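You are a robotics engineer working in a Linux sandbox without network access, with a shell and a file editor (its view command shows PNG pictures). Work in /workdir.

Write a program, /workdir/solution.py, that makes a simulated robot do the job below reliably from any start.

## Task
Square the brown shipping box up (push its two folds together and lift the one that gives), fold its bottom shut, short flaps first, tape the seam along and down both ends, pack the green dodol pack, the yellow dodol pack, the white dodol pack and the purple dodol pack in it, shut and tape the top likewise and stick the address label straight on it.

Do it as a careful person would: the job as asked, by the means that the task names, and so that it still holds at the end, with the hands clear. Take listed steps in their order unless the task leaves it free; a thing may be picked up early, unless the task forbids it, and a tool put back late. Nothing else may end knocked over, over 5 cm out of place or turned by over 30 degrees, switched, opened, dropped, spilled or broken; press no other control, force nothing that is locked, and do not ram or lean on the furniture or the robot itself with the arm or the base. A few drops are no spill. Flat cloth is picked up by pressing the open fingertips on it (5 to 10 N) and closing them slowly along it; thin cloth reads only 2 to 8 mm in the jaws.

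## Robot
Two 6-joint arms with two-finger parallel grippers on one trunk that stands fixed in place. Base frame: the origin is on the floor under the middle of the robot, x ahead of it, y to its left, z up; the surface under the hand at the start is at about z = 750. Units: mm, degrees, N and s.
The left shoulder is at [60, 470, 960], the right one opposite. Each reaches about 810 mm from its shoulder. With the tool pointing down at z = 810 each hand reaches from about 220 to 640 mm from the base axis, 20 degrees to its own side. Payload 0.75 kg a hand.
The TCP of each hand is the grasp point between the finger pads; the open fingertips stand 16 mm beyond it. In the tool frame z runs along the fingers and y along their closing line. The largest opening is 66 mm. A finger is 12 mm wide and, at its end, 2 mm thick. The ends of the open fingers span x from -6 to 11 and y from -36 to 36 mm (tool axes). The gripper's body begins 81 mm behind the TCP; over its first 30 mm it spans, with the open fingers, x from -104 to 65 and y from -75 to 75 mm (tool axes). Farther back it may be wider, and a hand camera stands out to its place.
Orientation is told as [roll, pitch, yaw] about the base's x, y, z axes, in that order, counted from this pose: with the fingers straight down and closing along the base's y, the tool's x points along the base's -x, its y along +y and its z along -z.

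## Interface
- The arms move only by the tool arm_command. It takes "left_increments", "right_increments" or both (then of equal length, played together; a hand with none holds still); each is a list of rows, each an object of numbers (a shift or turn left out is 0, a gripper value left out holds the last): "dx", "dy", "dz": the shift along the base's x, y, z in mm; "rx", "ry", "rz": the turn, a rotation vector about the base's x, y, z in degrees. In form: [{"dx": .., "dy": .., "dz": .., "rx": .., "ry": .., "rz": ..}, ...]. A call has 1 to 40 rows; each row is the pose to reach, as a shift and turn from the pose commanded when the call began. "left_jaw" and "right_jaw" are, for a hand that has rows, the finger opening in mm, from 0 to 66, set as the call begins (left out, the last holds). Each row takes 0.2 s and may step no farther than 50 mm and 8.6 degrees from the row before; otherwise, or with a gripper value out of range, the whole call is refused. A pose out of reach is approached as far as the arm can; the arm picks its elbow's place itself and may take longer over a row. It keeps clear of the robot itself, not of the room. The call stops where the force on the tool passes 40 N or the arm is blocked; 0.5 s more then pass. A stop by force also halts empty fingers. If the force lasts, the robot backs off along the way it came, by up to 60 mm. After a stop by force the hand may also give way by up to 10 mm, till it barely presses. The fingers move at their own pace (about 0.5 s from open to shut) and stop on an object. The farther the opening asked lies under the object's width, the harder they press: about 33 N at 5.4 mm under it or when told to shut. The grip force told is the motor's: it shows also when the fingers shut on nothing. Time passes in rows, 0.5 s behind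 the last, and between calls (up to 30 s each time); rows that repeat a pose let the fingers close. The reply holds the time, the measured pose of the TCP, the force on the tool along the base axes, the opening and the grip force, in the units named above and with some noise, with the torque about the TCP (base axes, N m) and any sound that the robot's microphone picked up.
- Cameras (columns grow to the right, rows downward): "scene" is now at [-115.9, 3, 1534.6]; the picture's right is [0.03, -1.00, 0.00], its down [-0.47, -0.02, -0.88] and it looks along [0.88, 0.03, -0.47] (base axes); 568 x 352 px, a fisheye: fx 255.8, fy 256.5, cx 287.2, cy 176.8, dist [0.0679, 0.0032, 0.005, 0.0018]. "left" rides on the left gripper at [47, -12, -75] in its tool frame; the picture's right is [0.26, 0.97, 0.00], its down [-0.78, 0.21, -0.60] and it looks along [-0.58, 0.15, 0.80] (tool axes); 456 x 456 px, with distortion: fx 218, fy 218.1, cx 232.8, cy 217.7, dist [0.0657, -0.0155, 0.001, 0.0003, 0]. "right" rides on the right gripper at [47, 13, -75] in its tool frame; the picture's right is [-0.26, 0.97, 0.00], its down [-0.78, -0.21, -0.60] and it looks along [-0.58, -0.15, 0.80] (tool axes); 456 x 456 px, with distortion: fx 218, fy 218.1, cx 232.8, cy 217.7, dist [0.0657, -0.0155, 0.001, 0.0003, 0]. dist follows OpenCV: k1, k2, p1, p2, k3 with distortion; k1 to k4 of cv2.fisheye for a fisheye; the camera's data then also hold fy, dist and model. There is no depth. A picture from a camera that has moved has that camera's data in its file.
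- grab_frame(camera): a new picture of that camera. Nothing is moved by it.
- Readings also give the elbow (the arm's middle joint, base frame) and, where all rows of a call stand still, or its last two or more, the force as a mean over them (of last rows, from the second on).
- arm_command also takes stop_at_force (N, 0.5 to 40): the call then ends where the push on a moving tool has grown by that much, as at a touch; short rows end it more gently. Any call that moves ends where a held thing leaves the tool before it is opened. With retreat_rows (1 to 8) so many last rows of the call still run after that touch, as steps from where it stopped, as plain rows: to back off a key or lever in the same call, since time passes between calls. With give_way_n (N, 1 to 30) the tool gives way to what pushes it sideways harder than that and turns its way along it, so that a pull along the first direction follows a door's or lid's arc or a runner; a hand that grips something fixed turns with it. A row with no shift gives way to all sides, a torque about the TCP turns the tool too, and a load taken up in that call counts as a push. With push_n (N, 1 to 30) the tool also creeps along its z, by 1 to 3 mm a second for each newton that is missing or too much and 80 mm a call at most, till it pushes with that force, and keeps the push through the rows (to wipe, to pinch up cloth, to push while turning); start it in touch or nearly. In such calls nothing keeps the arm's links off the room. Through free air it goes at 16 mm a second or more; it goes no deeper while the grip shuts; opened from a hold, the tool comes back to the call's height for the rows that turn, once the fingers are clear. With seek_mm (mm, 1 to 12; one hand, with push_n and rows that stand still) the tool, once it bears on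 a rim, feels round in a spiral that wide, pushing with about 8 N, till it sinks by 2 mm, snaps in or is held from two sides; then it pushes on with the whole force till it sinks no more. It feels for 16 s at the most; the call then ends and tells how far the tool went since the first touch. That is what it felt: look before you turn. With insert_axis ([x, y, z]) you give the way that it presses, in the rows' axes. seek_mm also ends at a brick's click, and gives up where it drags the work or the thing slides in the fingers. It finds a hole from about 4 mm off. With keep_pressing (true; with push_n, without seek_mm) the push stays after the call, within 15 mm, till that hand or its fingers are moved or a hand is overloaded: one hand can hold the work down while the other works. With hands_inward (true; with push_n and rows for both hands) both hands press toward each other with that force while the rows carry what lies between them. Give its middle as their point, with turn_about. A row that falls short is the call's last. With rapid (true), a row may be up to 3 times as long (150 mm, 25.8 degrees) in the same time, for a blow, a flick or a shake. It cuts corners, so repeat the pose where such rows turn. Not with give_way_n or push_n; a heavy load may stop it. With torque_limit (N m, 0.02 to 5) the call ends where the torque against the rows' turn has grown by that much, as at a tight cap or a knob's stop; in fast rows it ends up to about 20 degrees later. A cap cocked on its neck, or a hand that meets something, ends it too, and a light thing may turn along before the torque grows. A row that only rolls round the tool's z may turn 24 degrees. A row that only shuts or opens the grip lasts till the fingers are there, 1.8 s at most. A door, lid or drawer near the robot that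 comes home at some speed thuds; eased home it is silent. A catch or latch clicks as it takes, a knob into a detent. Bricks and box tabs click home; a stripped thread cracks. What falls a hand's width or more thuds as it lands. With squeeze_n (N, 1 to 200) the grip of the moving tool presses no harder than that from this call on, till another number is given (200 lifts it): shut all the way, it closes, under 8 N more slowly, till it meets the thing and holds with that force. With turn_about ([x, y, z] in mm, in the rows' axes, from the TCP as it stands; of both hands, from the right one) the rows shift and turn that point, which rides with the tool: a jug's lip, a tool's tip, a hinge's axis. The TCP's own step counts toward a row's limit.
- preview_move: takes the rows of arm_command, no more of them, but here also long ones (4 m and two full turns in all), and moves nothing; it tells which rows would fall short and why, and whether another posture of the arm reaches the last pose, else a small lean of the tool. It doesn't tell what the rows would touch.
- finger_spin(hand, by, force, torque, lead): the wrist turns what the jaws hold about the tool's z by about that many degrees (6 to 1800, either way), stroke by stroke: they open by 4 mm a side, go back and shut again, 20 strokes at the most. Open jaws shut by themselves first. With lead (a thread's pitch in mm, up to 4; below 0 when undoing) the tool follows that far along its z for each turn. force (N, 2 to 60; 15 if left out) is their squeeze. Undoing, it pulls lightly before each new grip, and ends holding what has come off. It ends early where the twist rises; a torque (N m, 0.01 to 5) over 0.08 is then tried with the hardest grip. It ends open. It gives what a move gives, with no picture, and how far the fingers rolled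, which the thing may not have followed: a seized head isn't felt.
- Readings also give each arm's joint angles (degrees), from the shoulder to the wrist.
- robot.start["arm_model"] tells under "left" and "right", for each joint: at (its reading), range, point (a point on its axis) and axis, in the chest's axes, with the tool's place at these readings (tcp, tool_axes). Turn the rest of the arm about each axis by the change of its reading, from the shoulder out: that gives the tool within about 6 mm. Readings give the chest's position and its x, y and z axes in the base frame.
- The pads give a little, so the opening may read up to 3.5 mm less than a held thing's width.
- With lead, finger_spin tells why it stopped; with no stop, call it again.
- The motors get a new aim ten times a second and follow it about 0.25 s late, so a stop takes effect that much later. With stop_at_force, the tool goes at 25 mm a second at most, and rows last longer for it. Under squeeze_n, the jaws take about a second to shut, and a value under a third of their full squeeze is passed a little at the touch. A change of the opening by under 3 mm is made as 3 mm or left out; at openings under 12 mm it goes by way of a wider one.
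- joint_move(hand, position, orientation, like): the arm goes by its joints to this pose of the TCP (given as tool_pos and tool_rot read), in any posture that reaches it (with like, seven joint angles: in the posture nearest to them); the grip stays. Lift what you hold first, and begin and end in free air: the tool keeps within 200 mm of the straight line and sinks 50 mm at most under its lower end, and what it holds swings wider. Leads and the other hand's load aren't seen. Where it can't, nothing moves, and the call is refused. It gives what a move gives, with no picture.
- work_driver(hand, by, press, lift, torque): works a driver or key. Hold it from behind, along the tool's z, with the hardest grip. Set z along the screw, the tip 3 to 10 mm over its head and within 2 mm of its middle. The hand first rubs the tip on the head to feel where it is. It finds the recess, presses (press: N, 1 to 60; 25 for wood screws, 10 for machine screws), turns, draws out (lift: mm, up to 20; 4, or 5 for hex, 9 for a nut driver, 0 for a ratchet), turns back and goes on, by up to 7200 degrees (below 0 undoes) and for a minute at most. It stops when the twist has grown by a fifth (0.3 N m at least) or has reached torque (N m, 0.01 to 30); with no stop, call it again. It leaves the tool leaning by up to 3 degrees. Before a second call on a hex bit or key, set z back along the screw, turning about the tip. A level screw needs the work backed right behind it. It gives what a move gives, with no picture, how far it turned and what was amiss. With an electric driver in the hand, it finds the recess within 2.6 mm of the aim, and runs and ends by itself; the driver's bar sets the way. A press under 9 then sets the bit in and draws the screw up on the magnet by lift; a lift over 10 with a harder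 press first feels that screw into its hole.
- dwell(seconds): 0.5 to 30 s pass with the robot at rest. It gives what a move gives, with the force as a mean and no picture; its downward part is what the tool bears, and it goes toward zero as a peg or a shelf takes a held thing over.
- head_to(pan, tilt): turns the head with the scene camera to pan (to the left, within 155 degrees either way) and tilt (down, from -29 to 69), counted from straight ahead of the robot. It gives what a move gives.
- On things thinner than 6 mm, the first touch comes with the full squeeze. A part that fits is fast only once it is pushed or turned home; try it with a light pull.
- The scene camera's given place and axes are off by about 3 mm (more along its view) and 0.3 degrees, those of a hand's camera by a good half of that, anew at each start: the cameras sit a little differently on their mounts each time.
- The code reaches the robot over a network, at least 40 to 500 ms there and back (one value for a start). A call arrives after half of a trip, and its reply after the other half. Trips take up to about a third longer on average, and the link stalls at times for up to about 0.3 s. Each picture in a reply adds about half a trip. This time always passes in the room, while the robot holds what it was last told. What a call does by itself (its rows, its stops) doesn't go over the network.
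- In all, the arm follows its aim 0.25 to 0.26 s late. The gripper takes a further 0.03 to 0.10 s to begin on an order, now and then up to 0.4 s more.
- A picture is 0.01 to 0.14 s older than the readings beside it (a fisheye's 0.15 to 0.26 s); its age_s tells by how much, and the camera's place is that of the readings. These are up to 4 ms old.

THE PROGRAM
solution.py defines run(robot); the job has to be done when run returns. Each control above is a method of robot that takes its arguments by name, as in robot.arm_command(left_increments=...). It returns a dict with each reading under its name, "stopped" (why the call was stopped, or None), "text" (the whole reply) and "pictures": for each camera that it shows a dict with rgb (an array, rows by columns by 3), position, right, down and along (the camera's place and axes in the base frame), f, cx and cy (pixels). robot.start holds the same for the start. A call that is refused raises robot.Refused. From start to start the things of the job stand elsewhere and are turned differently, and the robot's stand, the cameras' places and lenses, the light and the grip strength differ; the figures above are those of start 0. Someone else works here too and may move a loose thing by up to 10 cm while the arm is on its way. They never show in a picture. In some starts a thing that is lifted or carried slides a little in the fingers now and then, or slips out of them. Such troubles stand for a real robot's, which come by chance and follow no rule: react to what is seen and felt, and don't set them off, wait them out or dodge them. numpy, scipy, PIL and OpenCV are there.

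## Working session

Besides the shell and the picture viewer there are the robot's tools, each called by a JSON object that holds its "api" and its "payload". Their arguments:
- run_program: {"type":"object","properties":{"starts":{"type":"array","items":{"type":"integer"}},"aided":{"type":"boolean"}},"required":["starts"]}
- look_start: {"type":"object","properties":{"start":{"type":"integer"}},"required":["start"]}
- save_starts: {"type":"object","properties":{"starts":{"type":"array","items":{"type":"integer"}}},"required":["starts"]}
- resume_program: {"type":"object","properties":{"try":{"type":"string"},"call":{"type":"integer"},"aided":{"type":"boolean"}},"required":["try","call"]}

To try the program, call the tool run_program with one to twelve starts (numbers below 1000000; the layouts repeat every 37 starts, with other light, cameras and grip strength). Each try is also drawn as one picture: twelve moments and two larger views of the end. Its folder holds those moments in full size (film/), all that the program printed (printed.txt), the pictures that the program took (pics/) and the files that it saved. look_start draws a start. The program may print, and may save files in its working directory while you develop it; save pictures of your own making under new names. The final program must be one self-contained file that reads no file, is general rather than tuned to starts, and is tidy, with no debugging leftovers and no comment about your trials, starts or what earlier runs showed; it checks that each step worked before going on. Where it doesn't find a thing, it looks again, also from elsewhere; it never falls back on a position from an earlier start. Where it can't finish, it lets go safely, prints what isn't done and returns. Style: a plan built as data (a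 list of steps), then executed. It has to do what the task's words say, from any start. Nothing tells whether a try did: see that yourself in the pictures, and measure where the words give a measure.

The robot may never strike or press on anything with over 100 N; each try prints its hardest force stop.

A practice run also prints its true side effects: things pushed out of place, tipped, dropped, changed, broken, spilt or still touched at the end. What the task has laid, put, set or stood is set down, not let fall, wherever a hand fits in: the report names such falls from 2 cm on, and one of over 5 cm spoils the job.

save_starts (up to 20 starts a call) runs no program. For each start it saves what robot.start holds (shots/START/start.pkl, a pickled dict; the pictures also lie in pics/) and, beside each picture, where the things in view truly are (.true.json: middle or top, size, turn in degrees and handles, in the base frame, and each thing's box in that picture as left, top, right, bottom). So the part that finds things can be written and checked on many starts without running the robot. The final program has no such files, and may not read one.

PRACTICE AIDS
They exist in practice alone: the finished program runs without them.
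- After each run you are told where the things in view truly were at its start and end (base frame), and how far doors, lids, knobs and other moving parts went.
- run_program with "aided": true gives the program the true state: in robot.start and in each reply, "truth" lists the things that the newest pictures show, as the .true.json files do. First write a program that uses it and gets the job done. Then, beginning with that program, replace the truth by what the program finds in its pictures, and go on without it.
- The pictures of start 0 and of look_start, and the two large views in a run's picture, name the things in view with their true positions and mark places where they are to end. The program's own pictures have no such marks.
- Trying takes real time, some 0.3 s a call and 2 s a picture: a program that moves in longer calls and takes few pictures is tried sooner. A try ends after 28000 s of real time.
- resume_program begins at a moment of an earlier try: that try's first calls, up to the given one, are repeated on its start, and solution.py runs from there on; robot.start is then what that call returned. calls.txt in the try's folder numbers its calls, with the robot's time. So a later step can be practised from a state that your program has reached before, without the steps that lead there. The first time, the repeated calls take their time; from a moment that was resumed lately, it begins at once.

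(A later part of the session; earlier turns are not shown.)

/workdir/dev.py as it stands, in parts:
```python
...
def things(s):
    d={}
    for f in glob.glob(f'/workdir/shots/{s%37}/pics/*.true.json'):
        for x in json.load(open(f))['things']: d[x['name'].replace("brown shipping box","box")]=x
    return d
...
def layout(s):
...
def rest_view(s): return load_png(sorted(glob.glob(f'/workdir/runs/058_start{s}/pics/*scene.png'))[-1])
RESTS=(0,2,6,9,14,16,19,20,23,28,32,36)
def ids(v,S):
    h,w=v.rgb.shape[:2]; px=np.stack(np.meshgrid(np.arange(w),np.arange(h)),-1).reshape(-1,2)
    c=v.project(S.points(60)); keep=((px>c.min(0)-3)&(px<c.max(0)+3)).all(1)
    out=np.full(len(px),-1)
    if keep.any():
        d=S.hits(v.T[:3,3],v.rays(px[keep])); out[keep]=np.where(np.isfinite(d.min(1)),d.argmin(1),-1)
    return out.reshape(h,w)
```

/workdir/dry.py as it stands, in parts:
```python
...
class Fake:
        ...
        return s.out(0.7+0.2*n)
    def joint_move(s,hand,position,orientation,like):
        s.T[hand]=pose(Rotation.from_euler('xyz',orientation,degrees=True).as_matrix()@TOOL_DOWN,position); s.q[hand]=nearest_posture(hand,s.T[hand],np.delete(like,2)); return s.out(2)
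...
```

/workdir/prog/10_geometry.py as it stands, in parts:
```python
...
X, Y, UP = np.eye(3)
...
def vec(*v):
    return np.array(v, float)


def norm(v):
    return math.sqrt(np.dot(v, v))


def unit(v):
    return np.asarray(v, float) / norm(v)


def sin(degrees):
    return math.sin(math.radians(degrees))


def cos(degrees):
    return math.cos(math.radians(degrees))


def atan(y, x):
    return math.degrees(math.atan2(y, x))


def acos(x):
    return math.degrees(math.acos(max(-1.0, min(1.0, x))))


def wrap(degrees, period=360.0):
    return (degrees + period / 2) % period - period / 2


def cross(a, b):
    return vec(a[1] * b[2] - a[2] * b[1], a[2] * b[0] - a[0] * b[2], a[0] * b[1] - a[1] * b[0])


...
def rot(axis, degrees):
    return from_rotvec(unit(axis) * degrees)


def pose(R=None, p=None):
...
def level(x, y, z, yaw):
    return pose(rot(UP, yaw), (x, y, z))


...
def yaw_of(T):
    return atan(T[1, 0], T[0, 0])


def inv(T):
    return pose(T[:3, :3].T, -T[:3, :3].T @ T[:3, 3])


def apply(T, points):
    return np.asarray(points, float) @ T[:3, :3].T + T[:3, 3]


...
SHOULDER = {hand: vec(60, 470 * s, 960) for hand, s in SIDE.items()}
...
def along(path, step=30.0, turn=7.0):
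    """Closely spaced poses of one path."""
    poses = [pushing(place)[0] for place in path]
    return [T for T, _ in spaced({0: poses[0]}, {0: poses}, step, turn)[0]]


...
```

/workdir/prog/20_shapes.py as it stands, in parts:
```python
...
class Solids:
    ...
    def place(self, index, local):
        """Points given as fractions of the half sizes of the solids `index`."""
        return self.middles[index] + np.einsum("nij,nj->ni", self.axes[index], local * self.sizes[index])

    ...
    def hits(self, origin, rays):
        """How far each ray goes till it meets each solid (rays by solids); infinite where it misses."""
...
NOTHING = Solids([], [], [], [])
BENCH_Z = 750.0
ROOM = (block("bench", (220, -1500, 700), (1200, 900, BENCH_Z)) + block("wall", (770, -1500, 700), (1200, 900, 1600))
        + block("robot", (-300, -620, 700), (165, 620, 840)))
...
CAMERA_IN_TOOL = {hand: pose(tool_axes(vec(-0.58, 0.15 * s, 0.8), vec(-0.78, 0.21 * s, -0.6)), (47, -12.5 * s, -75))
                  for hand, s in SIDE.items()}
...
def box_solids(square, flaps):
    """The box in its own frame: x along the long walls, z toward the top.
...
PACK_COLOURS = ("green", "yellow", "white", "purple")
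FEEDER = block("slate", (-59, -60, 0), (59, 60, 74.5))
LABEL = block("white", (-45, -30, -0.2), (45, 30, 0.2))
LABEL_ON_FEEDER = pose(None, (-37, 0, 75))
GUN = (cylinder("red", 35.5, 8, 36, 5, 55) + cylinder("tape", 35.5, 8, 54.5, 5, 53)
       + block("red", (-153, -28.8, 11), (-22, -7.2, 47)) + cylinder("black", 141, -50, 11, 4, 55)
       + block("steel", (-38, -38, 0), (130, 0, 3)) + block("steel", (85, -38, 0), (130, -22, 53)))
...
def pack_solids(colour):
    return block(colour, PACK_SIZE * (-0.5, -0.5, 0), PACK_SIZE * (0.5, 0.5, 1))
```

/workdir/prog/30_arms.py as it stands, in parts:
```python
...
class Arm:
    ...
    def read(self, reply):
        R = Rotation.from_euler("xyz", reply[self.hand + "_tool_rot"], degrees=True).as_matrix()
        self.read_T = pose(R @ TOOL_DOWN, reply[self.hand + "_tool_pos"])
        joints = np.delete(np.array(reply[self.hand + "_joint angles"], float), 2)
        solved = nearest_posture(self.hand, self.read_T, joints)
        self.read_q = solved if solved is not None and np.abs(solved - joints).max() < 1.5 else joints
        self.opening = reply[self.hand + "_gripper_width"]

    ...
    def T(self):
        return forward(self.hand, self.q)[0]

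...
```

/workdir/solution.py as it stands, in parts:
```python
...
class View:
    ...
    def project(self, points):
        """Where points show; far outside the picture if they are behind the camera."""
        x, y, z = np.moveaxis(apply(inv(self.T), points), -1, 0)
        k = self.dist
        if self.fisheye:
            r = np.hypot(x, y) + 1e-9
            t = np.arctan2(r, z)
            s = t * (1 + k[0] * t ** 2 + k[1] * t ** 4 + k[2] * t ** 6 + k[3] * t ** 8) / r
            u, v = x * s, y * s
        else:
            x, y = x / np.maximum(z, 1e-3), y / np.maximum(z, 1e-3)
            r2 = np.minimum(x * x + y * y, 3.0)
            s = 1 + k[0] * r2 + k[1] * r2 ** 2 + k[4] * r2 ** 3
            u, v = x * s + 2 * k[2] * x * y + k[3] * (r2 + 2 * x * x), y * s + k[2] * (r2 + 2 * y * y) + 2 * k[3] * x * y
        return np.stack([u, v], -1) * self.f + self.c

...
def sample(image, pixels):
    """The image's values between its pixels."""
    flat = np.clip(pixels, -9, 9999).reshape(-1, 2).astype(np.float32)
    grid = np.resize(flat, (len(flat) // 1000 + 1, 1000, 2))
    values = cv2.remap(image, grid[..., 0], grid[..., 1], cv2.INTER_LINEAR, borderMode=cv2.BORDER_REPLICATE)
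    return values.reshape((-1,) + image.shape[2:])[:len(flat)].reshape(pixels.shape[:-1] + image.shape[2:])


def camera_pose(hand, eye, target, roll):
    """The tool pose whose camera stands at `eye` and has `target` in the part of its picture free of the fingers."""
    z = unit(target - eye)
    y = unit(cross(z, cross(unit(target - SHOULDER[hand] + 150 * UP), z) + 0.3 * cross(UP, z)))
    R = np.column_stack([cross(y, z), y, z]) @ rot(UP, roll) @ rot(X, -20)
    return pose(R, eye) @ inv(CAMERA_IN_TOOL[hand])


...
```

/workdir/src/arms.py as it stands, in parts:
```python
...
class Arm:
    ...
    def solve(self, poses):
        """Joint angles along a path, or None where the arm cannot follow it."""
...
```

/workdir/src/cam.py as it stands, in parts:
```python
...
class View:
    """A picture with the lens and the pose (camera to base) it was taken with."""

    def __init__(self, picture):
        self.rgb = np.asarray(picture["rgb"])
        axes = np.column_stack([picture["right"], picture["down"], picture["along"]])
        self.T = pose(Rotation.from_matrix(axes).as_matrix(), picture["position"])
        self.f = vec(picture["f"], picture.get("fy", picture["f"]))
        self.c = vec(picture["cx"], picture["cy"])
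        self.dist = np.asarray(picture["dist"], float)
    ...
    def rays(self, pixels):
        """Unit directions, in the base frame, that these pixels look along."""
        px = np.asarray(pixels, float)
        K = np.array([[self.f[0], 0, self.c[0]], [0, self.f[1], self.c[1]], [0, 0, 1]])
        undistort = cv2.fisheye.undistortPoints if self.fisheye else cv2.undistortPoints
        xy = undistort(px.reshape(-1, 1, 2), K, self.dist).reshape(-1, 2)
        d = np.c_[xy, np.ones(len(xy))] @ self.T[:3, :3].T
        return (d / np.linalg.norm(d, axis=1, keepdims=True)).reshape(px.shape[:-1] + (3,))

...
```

```bash
cd /workdir && cat > prog/40_view.py <<'EOF'
# ---------------------------------------------------------------- pictures

BENCH_RGB = vec(95, 135, 168)
# Hue, its tolerance, and the ranges of saturation and brightness, once the bench's blue is made BENCH_RGB.
COLOURS = {"bench": (-127, 35, (0.2, 9), (25, 999)), "card": (60, 28, (0.1, 0.85), (35, 999)),
           "tape": (58, 18, (0.3, 9), (20, 999)), "red": (26, 18, (0.35, 9), (25, 999)),
           "green": (148, 40, (0.25, 9), (25, 999)), "yellow": (79, 13, (0.55, 9), (45, 999)),
           "purple": (-56, 35, (0.25, 9), (25, 999)), "white": (0, 999, (-9, 0.26), (135, 999)),
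           "slate": (0, 999, (-9, 0.27), (-99, 128)), "black": (0, 999, (-9, 0.3), (-99, 85))}


def between(values, low, high, soft):
    return np.clip(np.minimum(values - low, high - values) / soft + 0.5, 0, 1)


def sample(image, pixels):
    """The image's values between its pixels."""
    flat = np.clip(pixels, -9, 9999).reshape(-1, 2).astype(np.float32)
    grid = np.resize(flat, (len(flat) // 1000 + 1, 1000, 2))
    values = cv2.remap(image, grid[..., 0], grid[..., 1], cv2.INTER_LINEAR, borderMode=cv2.BORDER_REPLICATE)
    return values.reshape((-1,) + image.shape[2:])[:len(flat)].reshape(pixels.shape[:-1] + image.shape[2:])


class View:
    """A picture with the lens and the pose (camera to base) it was taken with."""

    def __init__(self, picture, gains=np.ones(3)):
        axes = np.column_stack([picture["right"], picture["down"], picture["along"]])
        self.T = pose(Rotation.from_matrix(axes).as_matrix(), picture["position"])
        self.f, self.c = vec(picture["f"], picture["fy"]), vec(picture["cx"], picture["cy"])
        self.dist, self.fisheye = np.asarray(picture["dist"], float), picture["model"] == "fisheye"
        rgb = cv2.GaussianBlur(np.asarray(picture["rgb"], np.float32), (0, 0), 0.6)
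        blue = rgb[(rgb[..., 2] > 1.35 * rgb[..., 0]) & (rgb[..., 1] > 1.15 * rgb[..., 0]) & (rgb[..., 2] > 60)]
        self.gains = BENCH_RGB / np.median(blue, 0) if len(blue) > 6000 else gains
        self.rgb = rgb * self.gains.astype(np.float32)
        # What is overexposed has no colour of its own.
        burnt = np.clip((rgb.min(-1, keepdims=True) - 215) / 30, 0, 1)
        r, g, b = np.moveaxis(self.rgb * (1 - burnt) + 255 * burnt, -1, 0)
        self.brightness = (r + g + b) / 3
        self.hue = np.degrees(np.arctan2((r + g) / 2 - b, r - g))
        self.saturation = np.hypot((r + g) / 2 - b, r - g) / (self.brightness + 15)
        self.hidden = np.zeros(r.shape, np.float32)
        self.maps = {}

    @property
    def eye(self):
        return self.T[:3, 3]

    def likeness(self, colour):
        """For each pixel, from 0 to 1: does it have this colour?"""
        if colour not in self.maps:
            hue, tolerance, saturation, brightness = COLOURS[colour]
            self.maps[colour] = (between(wrap(self.hue - hue), -tolerance, tolerance, 12)
                                 * between(self.saturation, *saturation, 0.12)
                                 * between(self.brightness, *brightness, 30))
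        return self.maps[colour]

    def project(self, points):
        """Where points show; far outside the picture if they are behind the camera."""
        x, y, z = np.moveaxis(apply(inv(self.T), points), -1, 0)
        k = self.dist
        if self.fisheye:
            r = np.hypot(x, y) + 1e-9
            t = np.arctan2(r, z)
            s = t * (1 + k[0] * t ** 2 + k[1] * t ** 4 + k[2] * t ** 6 + k[3] * t ** 8) / r
            u, v = x * s, y * s
        else:
            x, y = x / np.maximum(z, 1e-3), y / np.maximum(z, 1e-3)
            r2 = np.minimum(x * x + y * y, 3.0)
            s = 1 + k[0] * r2 + k[1] * r2 ** 2 + k[4] * r2 ** 3
            u = x * s + 2 * k[2] * x * y + k[3] * (r2 + 2 * x * x)
            v = y * s + k[2] * (r2 + 2 * y * y) + 2 * k[3] * x * y
        return np.stack([u, v], -1) * self.f + self.c

    def rays(self, pixels):
        """Unit directions, in the base frame, that these pixels look along."""
        K = np.array([[self.f[0], 0, self.c[0]], [0, self.f[1], self.c[1]], [0, 0, 1]])
        undistort = cv2.fisheye.undistortPoints if self.fisheye else cv2.undistortPoints
        xy = undistort(np.reshape(pixels, (-1, 1, 2)).astype(float), K, self.dist).reshape(-1, 2)
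        d = np.c_[xy, np.ones(len(xy))] @ self.T[:3, :3].T
        return d / np.linalg.norm(d, axis=1, keepdims=True)

    def shows(self, pixels, border=3):
        """Whether these pixels are in the picture and free of the robot."""
        size = np.array(self.hidden.shape[::-1])
        return ((pixels >= border) & (pixels < size - 1 - border)).all(-1) & (sample(self.hidden, pixels) < 0.5)

    def hide(self, solids):
        """Marks the part of the picture that these solids cover."""
        rows, columns = self.hidden.shape
        grid = np.stack(np.meshgrid(np.arange(1.5, columns, 4), np.arange(1.5, rows, 4)), -1)
        covered = np.isfinite(solids.hits(self.eye, self.rays(grid))).any(1).reshape(grid.shape[:2])
        covered = cv2.resize(covered.astype(np.float32), (columns, rows), interpolation=cv2.INTER_NEAREST)
        self.hidden = np.maximum(self.hidden, cv2.dilate(covered, np.ones((3, 3))))


def camera_pose(hand, eye, target, roll):
    """The tool pose whose camera stands at `eye` and has `target` in the part of its picture free of the fingers."""
    z = unit(target - eye)
    y = unit(cross(z, cross(unit(target - SHOULDER[hand] + 150 * UP), z) + 0.3 * cross(UP, z)))
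    R = np.column_stack([cross(y, z), y, z]) @ rot(UP, roll) @ rot(X, -20)
    return pose(R, eye) @ inv(CAMERA_IN_TOOL[hand])


# ---------------------------------------------------------------- finding known shapes in pictures

def search(view, solids, middle, radius, yaws, others=NOTHING):
    """The level poses near `middle` in which a thing best explains the picture's colours, the best first."""
    points = solids.points(40)
    height, size = BENCH_Z + points[:, 2].mean(), np.linalg.norm(points - (0, 0, points[:, 2].mean()), axis=1).max()
    pitch = max(2.5, size / 40)

    def grid(half):
        steps = np.arange(-math.ceil(half / pitch), math.ceil(half / pitch) + 1) * pitch
        plane = np.stack(np.meshgrid(middle[0] + steps, middle[1] + steps, [height], indexing="ij"), -1)[:, :, 0]
        rays = (plane - view.eye).reshape(-1, 3)
        return plane, rays / np.linalg.norm(rays, axis=1, keepdims=True)

    plane, rays = grid(radius + 1.5 * size)
    pixels = view.project(plane)
    free = view.shows(pixels) & ~np.isfinite(others.hits(view.eye, rays)).any(1).reshape(plane.shape[:2])
    colours = [colour for colour in dict.fromkeys(solids.colours) if colour in COLOURS]
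    maps = {c: ((sample(view.likeness(c), pixels) - 0.35) * free).astype(np.float32) for c in colours + ["bench"]}
    patch, rays = grid(1.5 * size)
    allowed = np.hypot(plane[..., 0] - middle[0], plane[..., 1] - middle[1]) <= radius
    allowed &= (plane[..., 0] > 220) & (plane[..., 0] < 770)
    found = []
    for yaw in yaws:
        depth = solids.at(level(middle[0], middle[1], BENCH_Z, yaw)).hits(view.eye, rays)
        seen = np.where(np.isfinite(depth.min(1)), np.array(solids.colours)[depth.argmin(1)], "")
        seen = seen.reshape(patch.shape[:2])
        inside = (seen != "").astype(np.float32)
        ring = cv2.dilate(inside, np.ones((7, 7))) - inside
        inside, ring = inside / inside.sum(), ring / ring.sum()
        score = cv2.filter2D(maps["bench"], -1, 0.4 * ring - inside)
        for colour in colours:
            score += cv2.filter2D(maps[colour], -1, inside * (seen == colour) - 0.6 * ring / len(colours))
        best = np.unravel_index(np.argmax(np.where(allowed, score, -9)), score.shape)
        found.append((float(score[best]), level(*plane[best][:2], BENCH_Z, yaw)))
    return sorted(found, key=lambda pair: -pair[0])


def edge_samples(solids, view):
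    """Places along all edges, a few pixels apart: which solid, where on it, and the way the edge runs."""
    index, local, run = [], [], []
    for i, size in enumerate(solids.sizes):
        pitch = max(2.0, norm(solids.middles[i] - view.eye) / view.f[0] * (2.0 if view.fisheye else 6.0))
        lines = [(axis, np.insert(signs, axis, 0.0)) for axis in range(3)
                 for signs in itertools.product((-1.0, 1.0), repeat=2)]
        if solids.rounds[i]:
            eye = (view.eye - solids.middles[i]) @ solids.axes[i]
            grazing = [atan(eye[1], eye[0]) + s * acos(size[0] / math.hypot(eye[0], eye[1])) for s in (-1, 1)]
            lines = [(2, vec(cos(a), sin(a), 0)) for a in grazing]
            a = np.linspace(0, 2 * math.pi, math.ceil(2 * math.pi * size[0] / pitch), endpoint=False)
            for end in (-1, 1):
                local.append(np.c_[np.cos(a), np.sin(a), np.full(len(a), end)])
                run.append(np.c_[-np.sin(a), np.cos(a), 0 * a])
        for axis, centre in lines:
            count = int(2 * size[axis] / pitch)
            local.append(centre + np.outer((np.arange(count) + 0.5) / max(count, 1) * 2 - 1, np.eye(3)[axis]))
            run.append(np.tile(np.eye(3)[axis], (count, 1)))
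        index += [i] * (sum(map(len, local)) - len(index))
    return np.array(index), np.concatenate(local), np.einsum("nij,nj->ni", solids.axes[index], np.concatenate(run))


def outline(view, solids, others):
    """The edge samples at which the picture should change colour, their outward normals and both colours."""
    index, local, run = edge_samples(solids, view)
    points = solids.place(index, local)
    pixels = view.project(points)
    normals = (view.project(points + run) - pixels) @ ((0, -1), (1, 0))
    normals /= np.linalg.norm(normals, axis=1, keepdims=True) + 1e-9
    keep = view.shows(pixels + 3 * normals) & view.shows(pixels - 3 * normals)
    index, local, points, pixels, normals = (a[keep] for a in (index, local, points, pixels, normals))
    if not len(index):
        return index, local, pixels, normals, index, index
    scene = solids + others
    names = np.array(scene.colours + ["other"])
    depth = scene.hits(view.eye, view.rays(pixels + normals * vec(-2.5, -0.2, 0, 0.2, 2.5)[:, None, None]))
    depth = np.c_[depth, np.full(len(depth), 1e6)].reshape(5, len(index), -1)
    first = names[depth.argmin(-1)]
    own = np.array(solids.colours)[index]
    keep = ((first[0] == first[1]) & (first[3] == first[4]) & ((first[1] == own) != (first[3] == own))
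            & (depth[2].min(-1) > np.linalg.norm(points - view.eye, axis=1) - 3))
    flipped = first[3] == own
    normals[flipped] *= -1
    return tuple(a[keep] for a in (index, local, pixels, normals, own, np.where(flipped, first[1], first[3])))


def match_edges(view, pixels, normals, inner, outer, reach):
    """How far along each normal the expected change of colour lies, and how clear it is (0 where there is none)."""
    steps = np.arange(-reach - 3, reach + 3.1, 0.5)
    lines = pixels[:, None] + normals[:, None] * steps[:, None]
    rgb = sample(view.rgb, lines)
    slope = np.linalg.norm(rgb[:, 2:] - rgb[:, :-2], axis=-1)[:, 4:-4]
    inside, outside = np.zeros(lines.shape[:2]), np.zeros(lines.shape[:2])
    for own, beyond in set(zip(inner, outer)):
        if own in COLOURS and (beyond in COLOURS or beyond == "other"):
            rows = (inner == own) & (outer == beyond)
            inside[rows] = sample(view.likeness(own), lines[rows])
            outside[rows] = 0.5 - inside[rows] / 2 if beyond == "other" else sample(view.likeness(beyond), lines[rows])
            if beyond == "bench":
                inside[rows] = np.maximum(inside[rows], 0.4 - outside[rows])
    fit = (inside[:, :-12] + inside[:, 2:-10]) * (outside[:, 10:-2] + outside[:, 12:]) / 4 * view.shows(lines[:, 6:-6])
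    before, at, after = slope[:, :-2], slope[:, 1:-1], slope[:, 2:]
    clarity = fit * (at >= before) * (at > after) * at / (at + 12) * (at > 5)
    rows, best = np.arange(len(pixels)), (clarity * (1 - 0.4 * np.abs(steps[6:-6]) / reach)).argmax(1)
    peak = (before - after)[rows, best] / np.minimum((before - 2 * at + after)[rows, best], -1e-6) / 4
    return steps[6:-6][best] + np.clip(peak, -0.25, 0.25), clarity[rows, best]


def fit_edges(views, model, guess, spread, others, reaches=(6, 3, 1.5), cameras=None):
    """Fits the numbers of `model` to the pictures; `cameras` may set the views' poses from them too.

    Gives the numbers and, for each view, how many edge samples it should show and how many of them fit.
    """
    numbers, spread = np.array(guess, float), np.array(spread, float)

    def build(numbers):
        if cameras:
            cameras(numbers)
        return model(numbers)

    for reach in reaches:
        solids, matches = build(numbers), []
        for view in views:
            index, local, pixels, normals, inner, outer = outline(view, solids, others)
            shift, clarity = match_edges(view, pixels, normals, inner, outer, reach)
            telling = np.isin(inner, list(COLOURS)) & np.isin(outer, list(COLOURS))
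            matches.append((view, index, local, pixels + normals * shift[:, None], normals, clarity, telling))

        def misses(numbers):
            solids = build(numbers)
            return [((view.project(solids.place(index, local)) - target) * normals).sum(1)
                    for view, index, local, target, normals, _, _ in matches]

        clarity = np.concatenate([match[5] for match in matches])
        miss = np.concatenate(misses(numbers))
        slopes = np.array([np.concatenate(misses(numbers + 0.05 * e)) - miss for e in np.eye(len(numbers))]).T / 0.05
        change = np.zeros(len(numbers))
        for scale in np.geomspace(reach, max(0.4, reach / 4), 6):
            weights = 4 * clarity * (clarity > 0.08) / (1 + ((miss + slopes @ change) / scale) ** 2) ** 1.5
            change = -np.linalg.solve(slopes.T * weights @ slopes + np.diag(spread ** -2.0),
                                      slopes.T @ (weights * miss) + (numbers - guess) / spread ** 2)
        numbers = numbers + change
    return numbers, np.array([(match[6].sum(), ((np.abs(miss) < 1) & (match[5] > 0.08) & match[6]).sum())
                              for match, miss in zip(matches, misses(numbers))])


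def slid(T, numbers):
    """A pose turned about the upright and shifted on the bench."""
    return pose(rot(UP, numbers[2]) @ T[:3, :3], T[:3, 3] + (numbers[0], numbers[1], 0))


EOF
cat >> dev.py <<'EOF'
def draw(v,S,others=NOTHING,s=3,im=None,col=(0,255,0)):
    if im is None: im=cv2.resize(np.clip(v.rgb/v.gains,0,255).astype(np.uint8)[:,:,::-1],None,fx=s,fy=s,interpolation=cv2.INTER_CUBIC)
    for p in outline(v,S,others)[2]: cv2.circle(im,tuple(np.round((p+0.5)*s-0.5).astype(int).tolist()),1 if s>2 else 0,col,-1)
    return im
FLATBOX=box_solids(2,np.zeros((2,4))).at(pose(np.column_stack([-X,UP,Y]),(0,0,0)))
FLATBOX=FLATBOX.at(pose(None,(0,0,6.3)))
def tile(ims,cols,f='/workdir/v/a.png'):
    H=max(i.shape[0] for i in ims);W=max(i.shape[1] for i in ims)
    ims=[cv2.copyMakeBorder(i,0,H-i.shape[0],0,W-i.shape[1],0) for i in ims]
    while len(ims)%cols: ims.append(np.zeros_like(ims[0]))
    cv2.imwrite(f,np.vstack([np.hstack(ims[i:i+cols]) for i in range(0,len(ims),cols)]))
EOF
python3 - <<'EOF'
exec(open('/workdir/dev.py').read())
S=box_solids(2,np.zeros((2,4))); print(S.middles[:4])
t=things(26); 
for k in ('box','box left wall','box back wall','box inside'): print(k,t.get(k))
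EOF
```

```text
[[  80.    -4.5   -0. ]
 [-110.1   -1.7   -0. ]
 [ -80.     4.5    0. ]
 [ 110.1    1.7    0. ]]
box {'name': 'brown shipping box', 'centre': [440.0, -97.0, 752.0], 'size': [220.0, 96.0, 4.0], 'yaw': -90.0, 'tilt': 0, 'foot_top_z': [750.0, 753.0], 'box': [14, 87, 130, 150]}
box left wall {'name': 'brown shipping box left wall', 'centre': [440.0, -67.0, 758.0], 'moves': 'turns', 'axis': [-1.0, 0.0, 0.0], 'pivot': [440.0, -147.0, 759.0], 'now': 2.0, 'shut_open': [90.0, 0.0], 'box': [16, 91, 129, 155]}
box back wall {'name': 'brown shipping box back wall', 'centre': [440.0, -257.0, 761.0], 'moves': 'turns', 'axis': [-1.0, 0.0, 0.0], 'pivot': [440.0, -367.0, 759.0], 'now': 178.0, 'shut_open': [90.0, 0.0], 'box': [-7, 82, 32, 150]}
box inside {'name': 'brown shipping box inside', 'top': [398.0, -97.0, 833.0], 'size': [208.0, 148.0], 'yaw': -90.0}
```

```bash
cd /workdir && cat > exp/find1.py <<'EOF'
exec(open('/workdir/dev.py').read())
FEED=FEEDER+LABEL.at(LABEL_ON_FEEDER)
ims=[]
def find(v,S,mid,rad,yaws,others):
    c=search(v,S,mid,rad,yaws,others); T=c[0][1]
    c2=search(v,S,T[:2,3],25,yaw_of(T)+np.arange(-12,13,4),others); T=c2[0][1]
    p,n=fit_edges([v],lambda p:S.at(slid(T,p)),np.zeros(3),(15,15,15),others+ROOM[[0]],(3,2,1.5))
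    return slid(T,p),c2[0][0],n[0]
for s in RESTS:
    v=rest_view(s); L=layout(s); others=NOTHING; line='%2d'%s; t=time.time(); im=None
    for k,S,yaws,per in [('flat',FLATBOX,range(-135,-44,9),360),('feeder',FEED,range(-60,61,12),360),('gun',GUN,range(-180,180,12),360)]+[(c,pack_solids(c),range(0,180,15),180) for c in PACK_COLOURS]:
        T,sc,n=find(v,S,(490,-150),560,yaws,others)
        e=' %4.1f %4.1f %4.1f'%(*(T[:2,3]-L[k][:2,3]),wrap(yaw_of(T)-yaw_of(L[k]),per)) if k in L else ''
        line+=' |%s %.2f %d/%d%s'%(k[:2],sc,n[1],n[0],e)
        im=draw(v,S.at(T),others+ROOM[[0]],im=im); others=others+S.at(T)
    print(line,'%.1fs'%(time.time()-t)); ims.append(im[270:780,480:1290])
tile(ims[:4],2)
EOF
python3 exp/find1.py
```

```text
 0 |fl 1.21 142/168 -1.4 -2.5  0.2 |fe 0.92 134/164 -3.2  0.0  0.3 |gu 1.12 68/82 -0.8 -2.5 -0.9 |gr 1.02 35/46 -2.6  0.2 -1.1 |ye 1.02 32/44 -1.7 -0.2 -0.6 |wh 1.06 27/37 -1.4  0.7  0.3 |pu 1.01 30/39 -3.9  0.9  1.4 8.7s
 2 |fl 1.30 256/261  7.5  2.1  0.1 |fe 1.02 134/155  6.8  3.7 -0.1 |gu 1.11 69/86  7.8  0.9 -1.1 |gr 1.06 38/49  4.5  4.9  1.6 |ye 0.96 50/50  6.2  2.6 -1.1 |wh 1.03 27/42  8.2  3.9  1.4 |pu 1.03 32/42  6.5  4.0  2.0 8.3s
 6 |fl 1.29 149/166  0.7 -2.4  0.4 |fe 1.03 106/141 -4.5 -2.0  0.6 |gu 1.15 76/96  0.8  0.8 -0.7 |gr 1.15 39/47 -2.4 -2.2  0.3 |ye 1.04 42/43 -0.4 -3.1 -0.1 |wh 1.16 33/43 -2.0 -2.4  0.3 |pu 1.08 31/40 -2.5 -3.0  2.4 7.9s
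 9 |fl 1.32 257/261  1.3  0.6  0.2 |fe 1.06 110/147 -4.2  2.6  1.0 |gu 1.10 64/78  3.4  1.3 -1.5 |gr 1.10 33/48 -2.4  1.1  0.7 |ye 1.01 44/48 -0.9  0.1 -0.9 |wh 1.02 39/42 -1.7  1.2  2.5 |pu 0.87 35/52 -0.6  0.5  0.3 8.4s
14 |fl 1.37 156/162  3.2  1.8  0.3 |fe 1.05 109/143  2.1  2.0 -0.3 |gu 1.10 65/78 |gr 1.12 43/55  2.2  1.6 -0.6 |ye 1.05 44/46  2.6  2.9 -0.3 |wh 0.90 20/38 233.0 -208.9 41.0 |pu 1.04 45/57  2.4  2.1 -0.6 10.1s
16 |fl 1.27 149/167  6.7 -1.1  0.2 |fe 1.04 99/139  8.1  2.8  1.3 |gu 1.14 76/96 |gr 1.14 39/44  0.4  1.4 -1.0 |ye 1.00 48/50  3.7  0.9  1.0 |wh 1.10 45/45  5.1  2.7 -0.7 |pu 1.03 47/57  3.8  1.9  1.2 8.1s
19 |fl 1.35 170/178  3.3  2.4  0.4 |fe 1.08 103/134  3.2  5.3  0.4 |gu 1.17 81/100  4.6  2.5 -0.8 |gr 1.00 24/38  1.5  5.5 -1.2 |ye 1.01 35/46  0.5  5.2  0.2 |wh 1.14 32/40  2.3  6.1  1.4 |pu 1.05 31/33  1.2  4.3  1.0 9.1s
20 |fl 1.34 166/174 -0.9  2.6 -0.5 |fe 0.94 117/149 -1.7  2.5 -0.2 |gu 1.13 90/110 |gr 0.99 31/45 -2.8  3.9 -1.9 |ye 0.83 42/46 -0.5  4.4  0.3 |wh 0.84 16/38 -57.9 -905.3 13.1 |pu 1.05 33/40 -1.9  2.9  0.7 7.6s
23 |fl 1.33 150/159  7.6  2.8 -0.4 |fe 0.89 90/141 10.2  4.5 -0.9 |gu 1.07 54/70 |gr 1.07 38/50  6.3  4.4  1.2 |ye 0.98 36/46  6.6  4.1  1.0 |wh 1.09 41/42  7.8  4.9 -0.9 |pu 1.07 28/41  6.5  4.9 -0.3 7.6s
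28 |fl 1.32 157/163  4.5  5.6  0.4 |fe 1.02 114/151  3.8  8.0  0.6 |gu 1.09 79/102  5.0  6.9 -0.6 |gr 1.10 34/47  1.5  6.0  2.7 |ye 1.00 37/42  3.5  5.6  2.0 |wh 0.84 15/36 -60.7 -923.3 -66.7 |pu 1.00 32/36  1.5  6.7 -2.6 7.7s
32 |fl 1.32 169/172 11.3  7.4 -0.2 |fe 1.01 122/147 11.8  9.2  0.9 |gu 1.10 87/109 11.8  7.4 -0.8 |gr 1.01 40/44  7.7  8.3 -0.6 |ye 0.60 7/32 233.8 -868.9 20.0 |wh 0.83 14/36 -86.1 -925.5 -41.1 |pu 1.02 33/44  9.6  9.1  1.1 7.9s
36 |fl 1.29 155/159  7.1  5.7  0.2 |fe 0.99 125/157  1.8  8.8  0.7 |gu 1.16 67/77 10.9  5.5  0.0 |gr 1.10 39/51  0.3  6.7  0.2 |ye 0.54 48/48  2.6  6.1  0.1 |wh 1.18 46/46  1.7  7.3 -0.9 |pu 1.08 32/38  2.6  7.0 -0.5 8.0s
```

```bash
cd /workdir && python3 - <<'EOF'
exec(open('/workdir/dev.py').read())
ims=[]
for s in (14,20,32,36):
    v=rest_view(s); L=layout(s); c=v.project(np.mean([L[k][:3,3] for k in PACK_COLOURS],0)).astype(int)
    cr=lambda a:cv2.resize(np.ascontiguousarray(a[c[1]-50:c[1]+35,c[0]-42:c[0]+42]),None,fx=4,fy=4,interpolation=cv2.INTER_NEAREST)
    ims.append(cr(np.clip(v.rgb,0,255).astype(np.uint8)[:,:,::-1]))
    ims.append(cr((np.dstack([v.likeness('bench')*0.5,v.likeness('yellow'),v.likeness('white')])*255).astype(np.uint8)))
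    m=ids(v,pack_solids('y').at(L['yellow']))>=0
    print(s,v.gains,np.percentile(v.hue[m],(25,50,75)),np.percentile(v.saturation[m]*100,(25,50,75)))
    m=ids(v,pack_solids('y').at(L['white']))>=0
    print('   w',np.percentile(v.brightness[m],(25,50,75)),np.percentile(v.saturation[m]*100,(25,50,75)))
tile(ims,4)
EOF
```

```text
14 [0.9 0.9 0.9] [74.5 78.3 82.5] [53.7 70.3 78.9]
   w [128.8 159.1 196.7] [ 2.8  7.  13.5]
20 [0.9 0.9 0.8] [74.7 79.  83. ] [41.6 55.9 66.1]
   w [138.5 167.2 223.3] [ 1.6  6.6 17.3]
32 [0.8 0.8 0.8] [67.3 78.6 83.9] [36.6 49.3 61.9]
   w [128.1 153.8 204. ] [ 2.1  7.5 19.5]
36 [1.  1.  1.1] [70.2 79.3 86.5] [26.8 39.8 59.2]
   w [142.  162.2 203.1] [ 3.8  7.8 18.9]
```

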